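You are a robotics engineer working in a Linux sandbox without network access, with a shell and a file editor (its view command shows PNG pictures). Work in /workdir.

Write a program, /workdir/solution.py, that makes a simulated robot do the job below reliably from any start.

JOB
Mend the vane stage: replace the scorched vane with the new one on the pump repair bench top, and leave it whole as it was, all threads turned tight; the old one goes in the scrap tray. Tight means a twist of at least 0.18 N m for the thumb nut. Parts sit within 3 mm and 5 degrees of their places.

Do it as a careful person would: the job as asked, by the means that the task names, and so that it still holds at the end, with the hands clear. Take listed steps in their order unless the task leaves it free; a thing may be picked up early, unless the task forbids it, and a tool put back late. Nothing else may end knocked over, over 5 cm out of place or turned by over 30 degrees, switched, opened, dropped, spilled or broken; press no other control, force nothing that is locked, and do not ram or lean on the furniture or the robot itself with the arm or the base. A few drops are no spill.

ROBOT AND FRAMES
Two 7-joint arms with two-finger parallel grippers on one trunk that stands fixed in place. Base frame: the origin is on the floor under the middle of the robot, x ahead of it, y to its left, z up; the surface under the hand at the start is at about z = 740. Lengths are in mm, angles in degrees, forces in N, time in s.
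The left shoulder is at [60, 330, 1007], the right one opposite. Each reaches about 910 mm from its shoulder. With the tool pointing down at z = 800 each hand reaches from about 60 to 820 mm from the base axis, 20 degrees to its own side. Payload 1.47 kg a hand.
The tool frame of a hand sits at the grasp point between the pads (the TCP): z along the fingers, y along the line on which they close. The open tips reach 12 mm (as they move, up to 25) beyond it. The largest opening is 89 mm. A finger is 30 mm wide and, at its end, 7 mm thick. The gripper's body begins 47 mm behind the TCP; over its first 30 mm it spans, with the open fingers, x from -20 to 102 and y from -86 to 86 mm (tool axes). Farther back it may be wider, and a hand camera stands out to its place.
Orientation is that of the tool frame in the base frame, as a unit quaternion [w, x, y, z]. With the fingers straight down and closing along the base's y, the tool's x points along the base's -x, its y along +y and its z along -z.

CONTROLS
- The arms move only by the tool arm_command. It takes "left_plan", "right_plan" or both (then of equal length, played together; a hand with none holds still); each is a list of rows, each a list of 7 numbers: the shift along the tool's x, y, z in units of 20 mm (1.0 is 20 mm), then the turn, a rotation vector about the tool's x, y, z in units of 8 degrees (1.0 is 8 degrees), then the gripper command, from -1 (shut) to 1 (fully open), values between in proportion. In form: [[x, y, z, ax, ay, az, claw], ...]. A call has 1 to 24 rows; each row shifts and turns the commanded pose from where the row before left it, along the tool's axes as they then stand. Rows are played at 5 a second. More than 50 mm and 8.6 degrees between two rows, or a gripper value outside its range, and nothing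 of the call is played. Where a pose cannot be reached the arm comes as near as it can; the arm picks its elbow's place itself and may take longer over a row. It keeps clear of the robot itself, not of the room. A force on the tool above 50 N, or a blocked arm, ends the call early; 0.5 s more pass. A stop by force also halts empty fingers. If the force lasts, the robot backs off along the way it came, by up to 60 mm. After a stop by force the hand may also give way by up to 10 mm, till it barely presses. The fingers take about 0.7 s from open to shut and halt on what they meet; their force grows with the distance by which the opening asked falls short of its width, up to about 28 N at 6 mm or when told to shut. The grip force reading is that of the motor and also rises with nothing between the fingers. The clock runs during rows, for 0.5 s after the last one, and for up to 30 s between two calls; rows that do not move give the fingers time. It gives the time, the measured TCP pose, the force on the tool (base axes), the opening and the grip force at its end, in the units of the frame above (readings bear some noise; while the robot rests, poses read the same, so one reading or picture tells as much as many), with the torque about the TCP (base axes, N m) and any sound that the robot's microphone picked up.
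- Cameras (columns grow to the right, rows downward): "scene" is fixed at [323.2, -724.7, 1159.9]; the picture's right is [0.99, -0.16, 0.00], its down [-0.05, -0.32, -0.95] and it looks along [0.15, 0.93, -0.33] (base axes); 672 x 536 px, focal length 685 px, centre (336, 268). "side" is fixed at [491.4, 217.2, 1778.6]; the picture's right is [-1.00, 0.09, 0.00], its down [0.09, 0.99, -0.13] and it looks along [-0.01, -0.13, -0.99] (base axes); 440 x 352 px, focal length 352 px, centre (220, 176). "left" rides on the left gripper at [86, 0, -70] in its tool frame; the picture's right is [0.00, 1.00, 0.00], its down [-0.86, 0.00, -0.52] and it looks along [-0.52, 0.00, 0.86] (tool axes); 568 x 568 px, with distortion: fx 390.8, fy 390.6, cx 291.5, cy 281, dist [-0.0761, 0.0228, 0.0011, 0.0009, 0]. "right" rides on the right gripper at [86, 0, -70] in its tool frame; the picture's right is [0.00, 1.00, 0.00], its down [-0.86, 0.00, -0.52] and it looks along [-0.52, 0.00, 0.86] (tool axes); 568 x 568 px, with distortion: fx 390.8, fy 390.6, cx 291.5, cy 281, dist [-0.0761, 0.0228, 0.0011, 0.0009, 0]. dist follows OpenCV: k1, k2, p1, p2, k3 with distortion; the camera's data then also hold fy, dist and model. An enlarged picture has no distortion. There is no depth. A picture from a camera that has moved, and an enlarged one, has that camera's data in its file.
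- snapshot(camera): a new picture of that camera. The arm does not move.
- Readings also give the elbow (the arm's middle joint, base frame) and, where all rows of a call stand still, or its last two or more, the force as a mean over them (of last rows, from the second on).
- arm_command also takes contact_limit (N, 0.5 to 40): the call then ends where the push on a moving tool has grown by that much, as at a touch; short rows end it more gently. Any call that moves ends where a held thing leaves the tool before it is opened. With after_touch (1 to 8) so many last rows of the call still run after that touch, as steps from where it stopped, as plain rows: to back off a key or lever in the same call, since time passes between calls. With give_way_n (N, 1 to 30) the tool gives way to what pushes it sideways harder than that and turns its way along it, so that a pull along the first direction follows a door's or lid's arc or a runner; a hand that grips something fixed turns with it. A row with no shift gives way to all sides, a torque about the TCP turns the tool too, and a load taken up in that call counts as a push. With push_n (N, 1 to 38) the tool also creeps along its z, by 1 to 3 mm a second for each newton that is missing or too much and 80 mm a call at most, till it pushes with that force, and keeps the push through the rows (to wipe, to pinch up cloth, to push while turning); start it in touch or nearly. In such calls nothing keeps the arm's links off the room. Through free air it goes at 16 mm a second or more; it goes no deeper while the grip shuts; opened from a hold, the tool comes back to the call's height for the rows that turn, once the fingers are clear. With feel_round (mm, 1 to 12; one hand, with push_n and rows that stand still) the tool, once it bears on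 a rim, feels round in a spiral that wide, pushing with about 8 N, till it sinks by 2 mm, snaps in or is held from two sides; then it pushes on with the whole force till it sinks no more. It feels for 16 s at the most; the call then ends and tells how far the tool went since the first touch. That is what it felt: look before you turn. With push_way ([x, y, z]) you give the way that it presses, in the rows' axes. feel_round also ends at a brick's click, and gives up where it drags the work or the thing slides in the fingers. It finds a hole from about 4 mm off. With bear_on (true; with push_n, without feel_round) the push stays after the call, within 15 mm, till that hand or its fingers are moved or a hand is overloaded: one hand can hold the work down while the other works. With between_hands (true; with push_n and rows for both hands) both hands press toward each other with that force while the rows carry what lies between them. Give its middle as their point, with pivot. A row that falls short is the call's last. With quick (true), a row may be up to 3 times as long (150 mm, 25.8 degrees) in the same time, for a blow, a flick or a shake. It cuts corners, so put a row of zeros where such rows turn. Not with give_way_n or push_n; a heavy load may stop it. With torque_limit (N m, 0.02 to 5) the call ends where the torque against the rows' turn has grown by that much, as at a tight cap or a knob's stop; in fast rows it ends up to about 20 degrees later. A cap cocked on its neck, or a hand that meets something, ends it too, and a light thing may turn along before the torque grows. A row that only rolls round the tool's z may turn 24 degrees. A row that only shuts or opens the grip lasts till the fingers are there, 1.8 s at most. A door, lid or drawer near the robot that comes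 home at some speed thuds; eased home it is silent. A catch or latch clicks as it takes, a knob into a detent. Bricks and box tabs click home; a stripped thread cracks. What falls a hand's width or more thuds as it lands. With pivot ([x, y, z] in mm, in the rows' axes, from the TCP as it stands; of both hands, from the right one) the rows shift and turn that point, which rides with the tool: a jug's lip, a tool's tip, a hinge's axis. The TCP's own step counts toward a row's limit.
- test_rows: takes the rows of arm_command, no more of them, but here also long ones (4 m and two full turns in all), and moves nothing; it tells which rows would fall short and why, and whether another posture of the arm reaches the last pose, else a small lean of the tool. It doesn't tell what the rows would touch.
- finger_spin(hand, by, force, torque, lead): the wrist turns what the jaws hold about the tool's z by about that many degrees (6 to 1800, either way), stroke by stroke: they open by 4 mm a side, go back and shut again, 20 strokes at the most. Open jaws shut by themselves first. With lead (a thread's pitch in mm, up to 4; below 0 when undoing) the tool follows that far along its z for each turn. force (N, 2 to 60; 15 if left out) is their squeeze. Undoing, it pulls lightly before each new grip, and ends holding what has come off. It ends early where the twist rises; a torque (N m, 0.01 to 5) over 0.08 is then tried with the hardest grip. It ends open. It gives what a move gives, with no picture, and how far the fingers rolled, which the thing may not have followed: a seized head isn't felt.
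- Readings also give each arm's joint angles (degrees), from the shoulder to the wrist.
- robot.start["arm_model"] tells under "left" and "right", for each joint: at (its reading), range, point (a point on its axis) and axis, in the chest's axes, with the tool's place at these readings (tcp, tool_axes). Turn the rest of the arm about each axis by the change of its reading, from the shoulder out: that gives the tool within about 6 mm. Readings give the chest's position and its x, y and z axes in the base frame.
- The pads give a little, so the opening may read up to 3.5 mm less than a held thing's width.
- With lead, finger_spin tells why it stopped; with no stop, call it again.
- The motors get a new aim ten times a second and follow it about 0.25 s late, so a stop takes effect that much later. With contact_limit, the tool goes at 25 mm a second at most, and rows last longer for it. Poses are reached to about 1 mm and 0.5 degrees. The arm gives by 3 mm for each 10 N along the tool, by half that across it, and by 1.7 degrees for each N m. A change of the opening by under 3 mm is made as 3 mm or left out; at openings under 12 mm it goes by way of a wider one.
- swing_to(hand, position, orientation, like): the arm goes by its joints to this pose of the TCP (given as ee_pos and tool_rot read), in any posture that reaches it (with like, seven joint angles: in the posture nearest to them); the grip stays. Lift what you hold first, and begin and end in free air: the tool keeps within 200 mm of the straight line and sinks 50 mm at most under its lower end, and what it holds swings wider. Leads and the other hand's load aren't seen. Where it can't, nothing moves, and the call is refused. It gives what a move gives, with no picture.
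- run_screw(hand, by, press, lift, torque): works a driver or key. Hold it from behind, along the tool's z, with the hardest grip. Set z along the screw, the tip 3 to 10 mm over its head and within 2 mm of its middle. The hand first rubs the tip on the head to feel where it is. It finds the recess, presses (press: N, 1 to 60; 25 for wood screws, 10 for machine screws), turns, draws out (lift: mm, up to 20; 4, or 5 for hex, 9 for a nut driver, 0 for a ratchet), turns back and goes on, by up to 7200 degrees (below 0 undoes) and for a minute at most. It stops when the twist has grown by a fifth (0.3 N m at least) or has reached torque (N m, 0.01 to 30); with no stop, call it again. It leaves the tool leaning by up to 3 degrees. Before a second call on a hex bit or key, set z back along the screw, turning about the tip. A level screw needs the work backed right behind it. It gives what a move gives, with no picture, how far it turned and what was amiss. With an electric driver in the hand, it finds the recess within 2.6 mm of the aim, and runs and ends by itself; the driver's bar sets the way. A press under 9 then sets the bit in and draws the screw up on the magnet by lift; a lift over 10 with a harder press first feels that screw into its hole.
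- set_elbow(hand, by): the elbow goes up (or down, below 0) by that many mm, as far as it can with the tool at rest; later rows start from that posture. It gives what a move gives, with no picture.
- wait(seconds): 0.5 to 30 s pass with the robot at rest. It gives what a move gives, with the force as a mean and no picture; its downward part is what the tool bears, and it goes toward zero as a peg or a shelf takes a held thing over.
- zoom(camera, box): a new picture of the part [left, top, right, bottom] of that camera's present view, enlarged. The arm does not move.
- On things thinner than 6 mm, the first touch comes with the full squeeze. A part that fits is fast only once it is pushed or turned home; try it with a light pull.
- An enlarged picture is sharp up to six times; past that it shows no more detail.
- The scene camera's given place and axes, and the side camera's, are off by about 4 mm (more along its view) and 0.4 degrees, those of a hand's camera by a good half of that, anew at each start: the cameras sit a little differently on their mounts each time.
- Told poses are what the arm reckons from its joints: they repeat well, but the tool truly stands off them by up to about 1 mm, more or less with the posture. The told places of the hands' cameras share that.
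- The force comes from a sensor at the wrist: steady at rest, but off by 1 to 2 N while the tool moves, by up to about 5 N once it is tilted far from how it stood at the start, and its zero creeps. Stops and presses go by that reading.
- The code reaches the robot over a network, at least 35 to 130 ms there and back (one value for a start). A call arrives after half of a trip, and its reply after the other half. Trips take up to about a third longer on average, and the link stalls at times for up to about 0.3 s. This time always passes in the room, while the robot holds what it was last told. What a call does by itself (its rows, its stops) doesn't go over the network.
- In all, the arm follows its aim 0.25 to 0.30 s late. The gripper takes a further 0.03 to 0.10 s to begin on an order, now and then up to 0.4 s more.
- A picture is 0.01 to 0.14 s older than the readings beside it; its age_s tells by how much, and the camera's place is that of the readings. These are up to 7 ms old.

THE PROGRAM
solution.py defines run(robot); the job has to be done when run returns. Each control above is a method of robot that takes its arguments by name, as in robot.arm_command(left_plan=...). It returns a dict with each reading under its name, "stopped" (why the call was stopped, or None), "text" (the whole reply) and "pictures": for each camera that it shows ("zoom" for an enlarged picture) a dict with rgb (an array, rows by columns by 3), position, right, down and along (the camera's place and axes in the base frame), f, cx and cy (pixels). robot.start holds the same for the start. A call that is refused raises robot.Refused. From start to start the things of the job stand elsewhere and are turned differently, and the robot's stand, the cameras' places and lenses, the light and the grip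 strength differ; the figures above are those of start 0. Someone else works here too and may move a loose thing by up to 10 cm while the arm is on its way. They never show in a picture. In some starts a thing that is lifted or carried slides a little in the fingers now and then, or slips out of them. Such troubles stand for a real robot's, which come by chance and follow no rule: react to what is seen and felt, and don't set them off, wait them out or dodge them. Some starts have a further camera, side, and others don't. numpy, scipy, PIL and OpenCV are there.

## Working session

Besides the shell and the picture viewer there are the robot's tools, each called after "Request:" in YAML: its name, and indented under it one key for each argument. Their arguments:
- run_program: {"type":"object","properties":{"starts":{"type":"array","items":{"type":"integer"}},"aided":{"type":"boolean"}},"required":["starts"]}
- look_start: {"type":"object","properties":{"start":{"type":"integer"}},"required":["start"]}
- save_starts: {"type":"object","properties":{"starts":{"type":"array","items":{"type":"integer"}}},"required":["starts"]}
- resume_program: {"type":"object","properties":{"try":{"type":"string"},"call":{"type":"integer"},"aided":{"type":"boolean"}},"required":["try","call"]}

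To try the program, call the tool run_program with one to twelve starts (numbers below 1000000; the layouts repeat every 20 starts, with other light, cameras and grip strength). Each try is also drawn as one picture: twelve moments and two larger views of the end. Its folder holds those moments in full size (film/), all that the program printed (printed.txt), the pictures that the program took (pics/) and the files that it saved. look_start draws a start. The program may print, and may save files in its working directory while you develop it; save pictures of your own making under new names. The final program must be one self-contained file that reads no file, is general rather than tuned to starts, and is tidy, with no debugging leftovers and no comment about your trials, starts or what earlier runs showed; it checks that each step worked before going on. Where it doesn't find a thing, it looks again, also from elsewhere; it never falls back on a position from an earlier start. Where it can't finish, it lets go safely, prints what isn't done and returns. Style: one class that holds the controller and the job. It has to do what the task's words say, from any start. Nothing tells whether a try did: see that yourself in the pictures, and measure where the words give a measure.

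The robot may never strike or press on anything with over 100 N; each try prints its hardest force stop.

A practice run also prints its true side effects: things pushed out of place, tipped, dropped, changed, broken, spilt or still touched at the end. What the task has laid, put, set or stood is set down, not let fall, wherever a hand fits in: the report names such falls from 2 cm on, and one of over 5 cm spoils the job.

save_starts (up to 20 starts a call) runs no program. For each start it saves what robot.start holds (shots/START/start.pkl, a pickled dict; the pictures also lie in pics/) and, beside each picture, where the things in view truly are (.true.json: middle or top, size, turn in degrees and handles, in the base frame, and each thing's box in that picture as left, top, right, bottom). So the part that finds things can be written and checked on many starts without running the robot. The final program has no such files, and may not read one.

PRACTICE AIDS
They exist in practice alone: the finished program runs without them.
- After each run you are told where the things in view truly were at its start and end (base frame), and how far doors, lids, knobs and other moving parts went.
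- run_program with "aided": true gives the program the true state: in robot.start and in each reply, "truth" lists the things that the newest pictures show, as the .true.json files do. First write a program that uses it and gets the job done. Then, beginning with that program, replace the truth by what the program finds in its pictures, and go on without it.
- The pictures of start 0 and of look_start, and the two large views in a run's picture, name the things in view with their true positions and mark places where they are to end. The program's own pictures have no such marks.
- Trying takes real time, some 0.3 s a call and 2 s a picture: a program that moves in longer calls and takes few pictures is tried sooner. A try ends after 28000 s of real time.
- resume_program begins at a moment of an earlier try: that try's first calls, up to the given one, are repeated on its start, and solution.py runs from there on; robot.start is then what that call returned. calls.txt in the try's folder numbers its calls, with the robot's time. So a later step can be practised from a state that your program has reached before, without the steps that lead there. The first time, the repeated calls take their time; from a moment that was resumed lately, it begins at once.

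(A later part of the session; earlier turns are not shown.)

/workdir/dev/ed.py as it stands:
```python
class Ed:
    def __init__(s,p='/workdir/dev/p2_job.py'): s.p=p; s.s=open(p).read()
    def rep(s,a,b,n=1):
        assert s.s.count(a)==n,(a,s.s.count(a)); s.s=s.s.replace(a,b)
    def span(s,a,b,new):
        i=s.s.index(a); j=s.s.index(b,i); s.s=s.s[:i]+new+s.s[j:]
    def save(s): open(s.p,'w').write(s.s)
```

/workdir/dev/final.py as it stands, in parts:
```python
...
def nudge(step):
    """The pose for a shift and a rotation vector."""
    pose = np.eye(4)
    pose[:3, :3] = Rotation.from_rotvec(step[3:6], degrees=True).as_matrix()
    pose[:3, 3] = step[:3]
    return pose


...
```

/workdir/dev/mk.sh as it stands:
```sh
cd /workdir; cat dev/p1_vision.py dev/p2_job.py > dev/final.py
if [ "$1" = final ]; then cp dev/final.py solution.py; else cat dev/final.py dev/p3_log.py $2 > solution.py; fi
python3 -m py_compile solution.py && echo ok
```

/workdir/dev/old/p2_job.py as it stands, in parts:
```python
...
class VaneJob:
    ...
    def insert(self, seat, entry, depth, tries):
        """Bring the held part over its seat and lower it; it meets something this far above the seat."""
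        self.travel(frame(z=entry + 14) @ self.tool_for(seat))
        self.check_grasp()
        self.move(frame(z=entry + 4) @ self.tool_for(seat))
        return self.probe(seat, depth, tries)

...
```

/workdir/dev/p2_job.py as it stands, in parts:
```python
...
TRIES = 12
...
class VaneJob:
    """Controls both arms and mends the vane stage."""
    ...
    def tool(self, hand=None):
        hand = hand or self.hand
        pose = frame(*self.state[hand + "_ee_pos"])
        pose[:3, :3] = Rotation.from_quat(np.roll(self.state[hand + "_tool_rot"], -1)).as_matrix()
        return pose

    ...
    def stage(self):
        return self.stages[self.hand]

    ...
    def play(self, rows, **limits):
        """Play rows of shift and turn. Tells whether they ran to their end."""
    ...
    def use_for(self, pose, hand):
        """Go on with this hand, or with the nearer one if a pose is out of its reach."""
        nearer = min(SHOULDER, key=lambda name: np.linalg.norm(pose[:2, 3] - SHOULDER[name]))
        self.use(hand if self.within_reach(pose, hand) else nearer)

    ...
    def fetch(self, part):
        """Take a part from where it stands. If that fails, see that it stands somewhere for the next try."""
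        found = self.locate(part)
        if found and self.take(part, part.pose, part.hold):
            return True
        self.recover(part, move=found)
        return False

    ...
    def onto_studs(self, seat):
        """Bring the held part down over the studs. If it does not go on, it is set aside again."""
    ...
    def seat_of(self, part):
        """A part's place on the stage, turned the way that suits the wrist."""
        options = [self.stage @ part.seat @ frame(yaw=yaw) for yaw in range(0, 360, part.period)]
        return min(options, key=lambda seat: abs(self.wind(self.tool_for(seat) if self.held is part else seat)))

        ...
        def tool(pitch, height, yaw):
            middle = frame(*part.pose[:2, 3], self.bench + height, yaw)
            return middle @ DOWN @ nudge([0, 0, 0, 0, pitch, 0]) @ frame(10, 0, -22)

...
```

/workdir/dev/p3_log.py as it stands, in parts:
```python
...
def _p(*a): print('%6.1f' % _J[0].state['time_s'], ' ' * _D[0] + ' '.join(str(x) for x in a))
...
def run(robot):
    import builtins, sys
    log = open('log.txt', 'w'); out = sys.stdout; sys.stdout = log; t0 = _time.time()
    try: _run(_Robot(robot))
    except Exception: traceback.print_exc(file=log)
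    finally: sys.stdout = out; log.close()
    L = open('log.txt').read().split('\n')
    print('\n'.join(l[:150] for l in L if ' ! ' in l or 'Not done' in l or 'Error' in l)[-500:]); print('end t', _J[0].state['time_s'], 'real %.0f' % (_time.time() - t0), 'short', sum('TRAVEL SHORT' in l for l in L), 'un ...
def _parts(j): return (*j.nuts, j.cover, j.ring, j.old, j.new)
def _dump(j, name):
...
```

```bash
cd /workdir; cat > /tmp/e.py <<'E'
import sys; sys.path.insert(0,'/workdir/dev')
from ed import Ed
e=Ed()
e.rep('''        self.use_for(self.stage, "right")
        for _ in range(TRIES):
            with suppress(Lost):
                if self.fetch(part) and self.onto_studs(self.seat_of(part)):''','''        for _ in range(TRIES):
            self.use_for(self.stage, "right")
            with suppress(Lost):
                if self.fetch(part) and self.onto_studs(self.seat_of(part)):''')
e.save()
E
python3 /tmp/e.py; cat > dev/e8.py <<'E'

import random
_RATE = {'thumb nut': 0.15, 'end cover': 0.35, 'stator ring': 0.45, 'scorched vane': 0.45, 'new vane': 0.45}
_go = VaneJob.go_over; _R = [None]; _LEFT = [3]
def _go2(job, target):
    if _R[0] is None: _R[0] = random.Random(int(sum(job.robot.start['right_ee_pos']) * 10) + _SEED)
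    rng = _R[0]; start = job.aim[job.hand]; far = np.linalg.norm(target[:3, 3] - start[:3, 3])
    if not (job.held and far > 60 and _LEFT[0] and rng.random() < _RATE[job.held.name]): return _go(job, target)
    _LEFT[0] -= 1
    d = rng.uniform(10, min(far, 200)) if rng.random() < 0.6 else rng.uniform(0.75, 1) * min(far, 260); play = job.play; part = job.held
    def cut(rows, **k):
        p = start.copy(); n = len(rows) - 1
        for i, r in enumerate(rows):
            p = p @ nudge(np.r_[r[:3] * 20, r[3:6] * 8])
            if np.linalg.norm(p[:3, 3] - start[:3, 3]) > d: n = max(i - 1, 0); break
        rows = [r.copy() for r in rows[:n + 2]]
        for r in rows[n:]: r[6] = min(2 * (job.width + 14) / 89 - 1, 1)
        job.held = None; job.claw[job.hand] = rows[-1][6]
        play(rows); job.aim[job.hand] = job.tool()
        part.pose, part.lost = job.tool() @ job.grasp, True
        _p('! DROPPED', part.name, 'd%.0f' % d, 'at rel', part.pose[:3, 3] - job.stage[:3, 3])
        raise Lost
    job.play = cut
    try: return _go(job, target)
    finally: del job.play
VaneJob.go_over = _go2
E
(cat dev/e8.py; echo "_SEED=1") > /tmp/x.py; sh dev/mk.sh dev /tmp/x.py
python3 - <<'E'
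import sys; sys.path.insert(0,'/workdir/dev')
from ed import Ed
e=Ed('/workdir/dev/p3_log.py')
e.rep("print('\\n'.join(l[:150] for l in L if ' ! ' in l or 'Not done' in l or 'Error' in l)[-500:])","print('\\n'.join(l[:100] for l in L if (' ! ' in l and ' Lost' not in l) or 'Error' in l)[-500:])")
e.rep("'seek', sum(","'lost', sum(' Lost' in l for l in L), 'seek', sum(")
e.save()
E
sh dev/mk.sh dev /tmp/x.py
```

```text
ok
ok
```

Request:
run_program:
  starts: [20,21,23,24,25,27,29,33,34,36,37,38]
  aided: true

```text
start 20: the program ran to its end; ended at 944 s after 548 calls; force stops 0; side effects: none; picture: runs/040_start20/film.png
truly, at the start (base frame, mm): vane middle [506.0, -200.0, 758.0], turned -90.0 degrees; stator ring middle [446.0, 50.0, 801.0], turned -90.0 degrees; end cover middle [446.0, 50.0, 828.0], turned -90.0 degrees; thumb nut middle [446.0, 100.0, 830.0], turned -90.0 degrees; thumb nut middle [446.0, 0.0, 830.0], turned -90.0 degrees; scrap top [547.0, 359.0, 744.0], turned -123.0 degrees; scrap tray middle [547.0, 359.0, 752.0], turned -123.0 degrees; vane stage leaflet middle [719.0, 28.0, 873.0], turned -77.0 degrees
truly, at the end (base frame, mm): 
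 288.8   ! DROPPED end cover d98 at rel [-100.17   -0.3    83.04]
 938.1 ! take_off Unfinished the end cover does not come off
end t 944.0 real 488 short 12 unwind 3 lost 1 seek 11

start 21: the program ran to its end; ended at 907 s after 608 calls; force stops 0; side effects: none; picture: runs/040_start21/film.png
truly, at the start (base frame, mm): vane middle [606.0, -200.0, 758.0], turned -90.0 degrees; stator ring middle [546.0, 50.0, 801.0], turned -90.0 degrees; end cover middle [546.0, 50.0, 828.0], turned -90.0 degrees; thumb nut middle [546.0, 100.0, 830.0], turned -90.0 degrees; thumb nut middle [546.0, 0.0, 830.0], turned -90.0 degrees; scrap top [476.0, 346.0, 744.0], turned -68.0 degrees; scrap tray middle [476.0, 346.0, 752.0], turned -68.0 degrees
truly, at the end (base frame, mm): vane middle [546.0, 29.0, 800.0], turned -90.0 degrees; stator ring middle [546.0, 51.0, 801.0], turned -90.0 degrees; end cover middle [546.0, 51.0, 828.0], turned -90.0 degrees; thumb nut middle [546.0, 100.0, 830.0], turned 97.0 degrees; thumb nut middle [546.0, 0.0, 830.0], turned 105.0 degrees; scorched vane middle [472.0, 345.0, 753.0], turned -163.0 degrees; scrap top [476.0, 346.0, 744.0], turned -68.0 degrees; scrap tray middle [476.0, 346.0, 752.0], turned -68.0 degrees
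 309.5   ! DROPPED stator ring d177 at rel [-116.81 -128.17   37.14]
 541.5   ! DROPPED end cover d90 at rel [-75.7    0.35  83.72]
 601.0   ! DROPPED end cover d88 at rel [-45.33   0.4  101.6 ]
end t 906.9 real 458 short 0 unwind 1 lost 4 seek 4

start 23: the program ran to its end; ended at 843 s after 527 calls; force stops 0; side effects: none; picture: runs/040_start23/film.png
truly, at the start (base frame, mm): vane middle [556.0, -250.0, 758.0], turned -90.0 degrees; stator ring middle [496.0, 0.0, 801.0], turned -90.0 degrees; end cover middle [496.0, 0.0, 828.0], turned -90.0 degrees; thumb nut middle [496.0, 50.0, 830.0], turned -90.0 degrees; thumb nut middle [496.0, -50.0, 830.0], turned -90.0 degrees; scrap top [486.0, 325.0, 744.0], turned -70.0 degrees; scrap tray middle [486.0, 325.0, 752.0], turned -70.0 degrees
truly, at the end (base frame, mm): vane middle [496.0, -21.0, 800.0], turned -90.0 degrees; vane middle [496.0, 21.0, 800.0], turned -90.0 degrees; stator ring middle [496.0, 0.0, 801.0], turned -90.0 degrees; end cover middle [496.0, 0.0, 828.0], turned -90.0 degrees; thumb nut middle [496.0, 50.0, 830.0], turned 100.0 degrees; thumb nut middle [496.0, -50.0, 830.0], turned 76.0 degrees; scorched vane middle [488.0, 325.0, 758.0], turned -90.0 degrees; scrap top [486.0, 325.0, 744.0], turned -70.0 degrees; scrap tray middle [486.0, 325.0, 752.0], turned -70.0 degrees
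 306.6   ! DROPPED stator ring d52 at rel [-34.3   41.67 102.77]
 366.2    ! DROPPED stator ring d166 at rel [-118.82  144.19   37.13]
 559.6   ! DROPPED end cover d72 at rel [-100.33   -0.43   83.03]
end t 843.0 real 401 short 0 unwind 1 lost 3 seek 3

start 24: the program ran to its end; ended at 832 s after 548 calls; force stops 0; side effects: none; picture: runs/040_start24/film.png
truly, at the start (base frame, mm): vane middle [606.0, -350.0, 758.0], turned -90.0 degrees; stator ring middle [546.0, -100.0, 801.0], turned -90.0 degrees; end cover middle [546.0, -100.0, 828.0], turned -90.0 degrees; thumb nut middle [546.0, -50.0, 830.0], turned -90.0 degrees; thumb nut middle [546.0, -150.0, 830.0], turned -90.0 degrees; scrap top [573.0, 181.0, 744.0], turned -108.0 degrees; scrap tray middle [573.0, 181.0, 752.0], turned -108.0 degrees
truly, at the end (base frame, mm): vane middle [546.0, -120.0, 800.0], turned -90.0 degrees; stator ring middle [547.0, -100.0, 801.0], turned -90.0 degrees; end cover middle [546.0, -99.0, 828.0], turned -90.0 degrees; thumb nut middle [546.0, -50.0, 830.0], turned 97.0 degrees; thumb nut middle [546.0, -150.0, 830.0], turned 92.0 degrees; scorched vane middle [569.0, 179.0, 758.0], turned -91.0 degrees; scrap top [573.0, 181.0, 744.0], turned -108.0 degrees; scrap tray middle [573.0, 181.0, 752.0], turned -108.0 degrees
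 150.3   ! DROPPED thumb nut d119 at rel [-120.73  -45.35   37.49]
 323.7   ! DROPPED end cover d126 at rel [-125.25   50.47   36.31]
 495.9   ! DROPPED stator ring d153 at rel [ -4.18 -20.05 102.04]
end t 831.9 real 402 short 0 unwind 1 lost 3 seek 3

start 25: the program ran to its end; ended at 670 s after 420 calls; force stops 0; side effects: none; picture: runs/040_start25/film.png
truly, at the start (base frame, mm): vane middle [556.0, -350.0, 758.0], turned -90.0 degrees; stator ring middle [496.0, -100.0, 801.0], turned -90.0 degrees; end cover middle [496.0, -100.0, 828.0], turned -90.0 degrees; thumb nut middle [496.0, -50.0, 830.0], turned -90.0 degrees; thumb nut middle [496.0, -150.0, 830.0], turned -90.0 degrees; scrap top [539.0, 199.0, 744.0], turned -61.0 degrees; scrap tray middle [539.0, 199.0, 752.0], turned -61.0 degrees
truly, at the end (base frame, mm): vane middle [496.0, -121.0, 800.0], turned -90.0 degrees; stator ring middle [497.0, -100.0, 801.0], turned -90.0 degrees; end cover middle [496.0, -100.0, 828.0], turned -90.0 degrees; thumb nut middle [496.0, -50.0, 830.0], turned 88.0 degrees; thumb nut middle [496.0, -150.0, 830.0], turned 78.0 degrees; scorched vane middle [534.0, 196.0, 758.0], turned -90.0 degrees; scrap top [539.0, 199.0, 744.0], turned -61.0 degrees; scrap tray middle [539.0, 199.0, 752.0], turned -61.0 degrees

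end t 669.9 real 311 short 0 unwind 0 lost 0 seek 0

start 27: the program ran to its end; ended at 1069 s after 699 calls; force stops 0; side effects: none; picture: runs/040_start27/film.png
truly, at the start (base frame, mm): vane middle [656.0, -200.0, 758.0], turned -90.0 degrees; stator ring middle [596.0, 50.0, 801.0], turned -90.0 degrees; end cover middle [596.0, 50.0, 828.0], turned -90.0 degrees; thumb nut middle [596.0, 100.0, 830.0], turned -90.0 degrees; thumb nut middle [596.0, 0.0, 830.0], turned -90.0 degrees; scrap top [556.0, 280.0, 744.0], turned -63.0 degrees; scrap tray middle [556.0, 280.0, 752.0], turned -63.0 degrees
truly, at the end (base frame, mm): vane middle [596.0, 29.0, 800.0], turned -90.0 degrees; stator ring middle [596.0, 50.0, 801.0], turned -89.0 degrees; end cover middle [596.0, 50.0, 828.0], turned -90.0 degrees; thumb nut middle [596.0, 100.0, 830.0], turned 111.0 degrees; thumb nut middle [596.0, 0.0, 830.0], turned 102.0 degrees; scorched vane middle [551.0, 277.0, 758.0], turned -90.0 degrees; scrap top [556.0, 280.0, 744.0], turned -63.0 degrees; scrap tray middle [556.0, 280.0, 752.0], turned -63.0 degrees
 284.0   ! DROPPED end cover d49 at rel [-48.88 -19.95 102.38]
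 433.1   ! DROPPED scorched vane d35 at rel [ -5.21   6.08 101.8 ]
 494.9   ! DROPPED new vane d119 at rel [  26.97 -134.51   38.47]
end t 1069.3 real 529 short 0 unwind 1 lost 3 seek 6

start 29: the program ran to its end; ended at 1206 s after 774 calls; force stops 0; side effects: none; picture: runs/040_start29/film.png
truly, at the start (base frame, mm): vane middle [606.0, -350.0, 758.0], turned -90.0 degrees; stator ring middle [546.0, -100.0, 801.0], turned -90.0 degrees; end cover middle [546.0, -100.0, 828.0], turned -90.0 degrees; thumb nut middle [546.0, -50.0, 830.0], turned -90.0 degrees; thumb nut middle [546.0, -150.0, 830.0], turned -90.0 degrees; scrap top [568.0, 200.0, 744.0], turned -100.0 degrees; vane stage leaflet middle [756.0, -170.0, 873.0], turned -91.0 degrees; scrap tray middle [568.0, 200.0, 752.0], turned -100.0 degrees
truly, at the end (base frame, mm): vane middle [546.0, -121.0, 800.0], turned -90.0 degrees; stator ring middle [546.0, -100.0, 801.0], turned -90.0 degrees; end cover middle [546.0, -99.0, 828.0], turned -90.0 degrees; thumb nut middle [546.0, -50.0, 830.0], turned 92.0 degrees; thumb nut middle [546.0, -150.0, 830.0], turned 89.0 degrees; scorched vane middle [579.0, 210.0, 747.0], turned -150.0 degrees; scrap top [568.0, 200.0, 744.0], turned -100.0 degrees; scrap tray middle [568.0, 200.0, 752.0], turned -100.0 degrees
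 348.2   ! DROPPED scorched vane d257 at rel [ 14.8  243.37  41.08]
 424.1   ! DROPPED scorched vane d82 at rel [ 19.39 286.77  46.74]
 798.2   ! DROPPED scorched vane d76 at rel [ 11.45 310.4   41.05]
end t 1205.8 real 574 short 2 unwind 2 lost 3 seek 4

start 33: the program ran to its end; ended at 900 s after 615 calls; force stops 0; side effects: none; picture: runs/040_start33/film.png
truly, at the start (base frame, mm): vane middle [506.0, -250.0, 758.0], turned -90.0 degrees; stator ring middle [446.0, 0.0, 801.0], turned -90.0 degrees; end cover middle [446.0, 0.0, 828.0], turned -90.0 degrees; thumb nut middle [446.0, 50.0, 830.0], turned -90.0 degrees; thumb nut middle [446.0, -50.0, 830.0], turned -90.0 degrees; scrap top [484.0, 239.0, 744.0], turned -79.0 degrees; scrap tray middle [484.0, 239.0, 752.0], turned -79.0 degrees; vane stage leaflet middle [704.0, -47.0, 873.0], turned -79.0 degrees
truly, at the end (base frame, mm): vane middle [446.0, -21.0, 800.0], turned -90.0 degrees; vane middle [446.0, 21.0, 800.0], turned -90.0 degrees; stator ring middle [446.0, 0.0, 801.0], turned -90.0 degrees; end cover middle [446.0, 0.0, 828.0], turned -90.0 degrees; thumb nut middle [446.0, 50.0, 830.0], turned 88.0 degrees; thumb nut middle [446.0, -50.0, 830.0], turned -142.0 degrees; scorched vane middle [482.0, 238.0, 758.0], turned -90.0 degrees; scrap top [484.0, 239.0, 744.0], turned -79.0 degrees; scrap tray middle [484.0, 239.0, 752.0], turned -79.0 degrees; ring binder middle [736.0, 540.0, 899.0], turned -90.0 degrees
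 388.5   ! DROPPED stator ring d196 at rel [-134.36 -149.3    37.89]
 568.2   ! DROPPED end cover d120 at rel [-50.38   0.14 102.15]
end t 900.1 real 433 short 0 unwind 3 lost 3 seek 4

start 34: the program ran to its end; ended at 1045 s after 689 calls; force stops 0; side effects: none; picture: runs/040_start34/film.png
truly, at the start (base frame, mm): vane middle [506.0, -200.0, 758.0], turned -90.0 degrees; stator ring middle [446.0, 50.0, 801.0], turned -90.0 degrees; end cover middle [446.0, 50.0, 828.0], turned -90.0 degrees; thumb nut middle [446.0, 100.0, 830.0], turned -90.0 degrees; thumb nut middle [446.0, 0.0, 830.0], turned -90.0 degrees; scrap top [624.0, 248.0, 744.0], turned -91.0 degrees; vane stage leaflet middle [639.0, -73.0, 873.0], turned -88.0 degrees; scrap tray middle [624.0, 248.0, 752.0], turned -91.0 degrees
truly, at the end (base frame, mm): vane middle [446.0, 29.0, 800.0], turned -90.0 degrees; vane middle [446.0, 71.0, 800.0], turned -90.0 degrees; stator ring middle [315.0, 126.0, 760.0], turned -136.0 degrees; end cover middle [297.0, 50.0, 752.0], turned -90.0 degrees; thumb nut middle [416.0, 201.0, 747.0], turned 129.0 degrees; thumb nut middle [401.0, -99.0, 747.0], turned 129.0 degrees; scorched vane middle [622.0, 247.0, 758.0], turned -120.0 degrees; scrap top [624.0, 248.0, 744.0], turned -91.0 degrees; ring binder middle [736.0, 590.0, 899.0], turned -90.0 degrees
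 307.3   ! DROPPED stator ring d191 at rel [-121.03  165.05   37.35]
 485.1   ! DROPPED stator ring d135 at rel [-15.23  19.99 102.62]
1036.7  ! take_off Unfinished the stator ring does not come off
1036.7 ! put_on Unfinished the stator ring does not come off
end t 1045.0 real 505 short 0 unwind 1 lost 2 seek 13

start 36: the program crashed; ended at 15 s after 8 calls; force stops 0; side effects: none; picture: runs/040_start36/film.png
truly, at the start (base frame, mm): vane middle [656.0, -250.0, 758.0], turned -90.0 degrees; stator ring middle [596.0, 0.0, 801.0], turned -90.0 degrees; end cover middle [596.0, 0.0, 828.0], turned -90.0 degrees; thumb nut middle [596.0, 50.0, 830.0], turned -90.0 degrees; thumb nut middle [596.0, -50.0, 830.0], turned -90.0 degrees; scrap top [628.0, 274.0, 744.0], turned -103.0 degrees
truly, at the end (base frame, mm): vane middle [656.0, -250.0, 758.0], turned -90.0 degrees; stator ring middle [596.0, 0.0, 801.0], turned -90.0 degrees; end cover middle [596.0, 0.0, 828.0], turned -90.0 degrees; thumb nut middle [596.0, 50.0, 830.0], turned -90.0 degrees; thumb nut middle [596.0, -50.0, 830.0], turned -90.0 degrees; scrap top [628.0, 274.0, 744.0], turned -103.0 degrees

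Traceback (most recent call last):
  File "solution.py", line 1756, in run
    print('\n'.join(l[:100] for l in L if (' ! ' in l and ' Lost' not in l) or 'Error' in l)[-500:]); print('end t', _J[0].state['time_s'], 'real %.0f' % (_time.time() - t0), 'short', sum('TRAVEL SHORT' in l for l in L), 'unwind', sum('UNWIND' in l for l in L), 'lost', sum(' Lost' in l for l in L), 'seek', sum('> seek' in l for l in L))
                                                                                                                     ^^^^^^^^^^^
AttributeError: 'NoneType' object has no attribute 'state'

start 37: the program ran to its end; ended at 660 s after 421 calls; force stops 0; side effects: vp worn is still touched; picture: runs/040_start37/film.png
truly, at the start (base frame, mm): vane middle [506.0, -150.0, 758.0], turned -90.0 degrees; stator ring middle [446.0, 100.0, 801.0], turned -90.0 degrees; end cover middle [446.0, 100.0, 828.0], turned -90.0 degrees; thumb nut middle [446.0, 150.0, 830.0], turned -90.0 degrees; thumb nut middle [446.0, 50.0, 830.0], turned -90.0 degrees; scrap top [609.0, 316.0, 744.0], turned -88.0 degrees; vane stage leaflet middle [718.0, -5.0, 873.0], turned -95.0 degrees; scrap tray middle [609.0, 316.0, 752.0], turned -88.0 degrees
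truly, at the end (base frame, mm): vane middle [506.0, -150.0, 758.0], turned -90.0 degrees; vane middle [446.0, 121.0, 800.0], turned -90.0 degrees; stator ring middle [341.0, -65.0, 755.0], turned -90.0 degrees; end cover middle [295.0, 101.0, 752.0], turned -90.0 degrees; thumb nut middle [416.0, 250.0, 747.0], turned 122.0 degrees; thumb nut middle [424.0, -19.0, 747.0], turned 141.0 degrees; scorched vane middle [607.0, 318.0, 923.0], turned 47.0 degrees; scrap top [609.0, 316.0, 744.0], turned -88.0 degrees; scrap tray middle [609.0, 316.0, 752.0], turned -88.0 degrees; ring binder middle [736.0, 640.0, 899.0], turned -90.0 degrees; vane stage leaflet middle [718.0, -5.0, 873.0], turned -95.0 degrees
 146.2   ! DROPPED thumb nut d101 at rel [ -31.13 -150.4    38.1 ]
 370.1   ! DROPPED scorched vane d243 at rel [110.63 144.04 247.92]
 659.7  ! scrap IndexError list index out of range
 659.7 ! take_out_vane IndexError list index out of range
IndexError: list index out of range
end t 659.7 real 339 short 0 unwind 1 lost 2 seek 5

start 38: the program ran to its end; ended at 1044 s after 735 calls; force stops 0; side effects: none; picture: runs/040_start38/film.png
truly, at the start (base frame, mm): vane middle [506.0, -300.0, 758.0], turned -90.0 degrees; stator ring middle [446.0, -50.0, 801.0], turned -90.0 degrees; end cover middle [446.0, -50.0, 828.0], turned -90.0 degrees; thumb nut middle [446.0, 0.0, 830.0], turned -90.0 degrees; thumb nut middle [446.0, -100.0, 830.0], turned -90.0 degrees; scrap top [474.0, 169.0, 744.0], turned -99.0 degrees; scrap tray middle [474.0, 169.0, 752.0], turned -99.0 degrees; vane stage leaflet middle [692.0, -138.0, 873.0], turned -103.0 degrees
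truly, at the end (base frame, mm): vane middle [447.0, -70.0, 800.0], turned -89.0 degrees; vane middle [446.0, -29.0, 800.0], turned -90.0 degrees; stator ring middle [296.0, 40.0, 755.0], turned -90.0 degrees; end cover middle [265.0, -199.0, 752.0], turned -72.0 degrees; thumb nut middle [264.0, -80.0, 747.0], turned -124.0 degrees; thumb nut middle [326.0, -95.0, 747.0], turned 134.0 degrees; scorched vane middle [468.0, 169.0, 758.0], turned -90.0 degrees; scrap top [474.0, 169.0, 744.0], turned -99.0 degrees; scrap tray middle [474.0, 169.0, 752.0], turned -99.0 degrees; ring binder middle [736.0, 490.0, 899.0], turned -90.0 degrees
 276.7   ! DROPPED thumb nut d34 at rel [-48.82  53.91 102.11]
 361.1   ! DROPPED end cover d113 at rel [-106.4    65.06   52.62]
 544.7   ! DROPPED new vane d171 at rel [  18.7  -105.41   67.37]
1038.3 ! put_in_vane Unfinished the new vane is not in its slot
end t 1043.8 real 518 short 0 unwind 3 lost 3 seek 12
```

```bash
cd /workdir; ls; ls dev; ls runs | tail -15; wc -l dev/p*.py
```

```text
__pycache__
dev
m_left0.png
m_left1.png
m_right0.png
m_right1.png
m_scene0.png
m_scene1.png
pics
runs
shots
solution.py
start0
summ.py
v.png
base.py
core.py
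dims.py
e1.py
e2.py
e3.py
e4.py
e5.py
e6.py
e7.py
e8.py
ed.py
final.py
lv.py
mk.sh
mos.py
old
p1_vision.py
p2_job.py
p3_log.py
t1.py
t2.py
t3.py
t4.py
t5.py
t_cal.py
t_start.py
tv.py
vis.py
039_start7
039_start8
039_start9
040_start20
040_start21
040_start23
040_start24
040_start25
040_start27
040_start29
040_start33
040_start34
040_start36
040_start37
040_start38
  356 dev/p1_vision.py
 1301 dev/p2_job.py
  113 dev/p3_log.py
 1770 total
```

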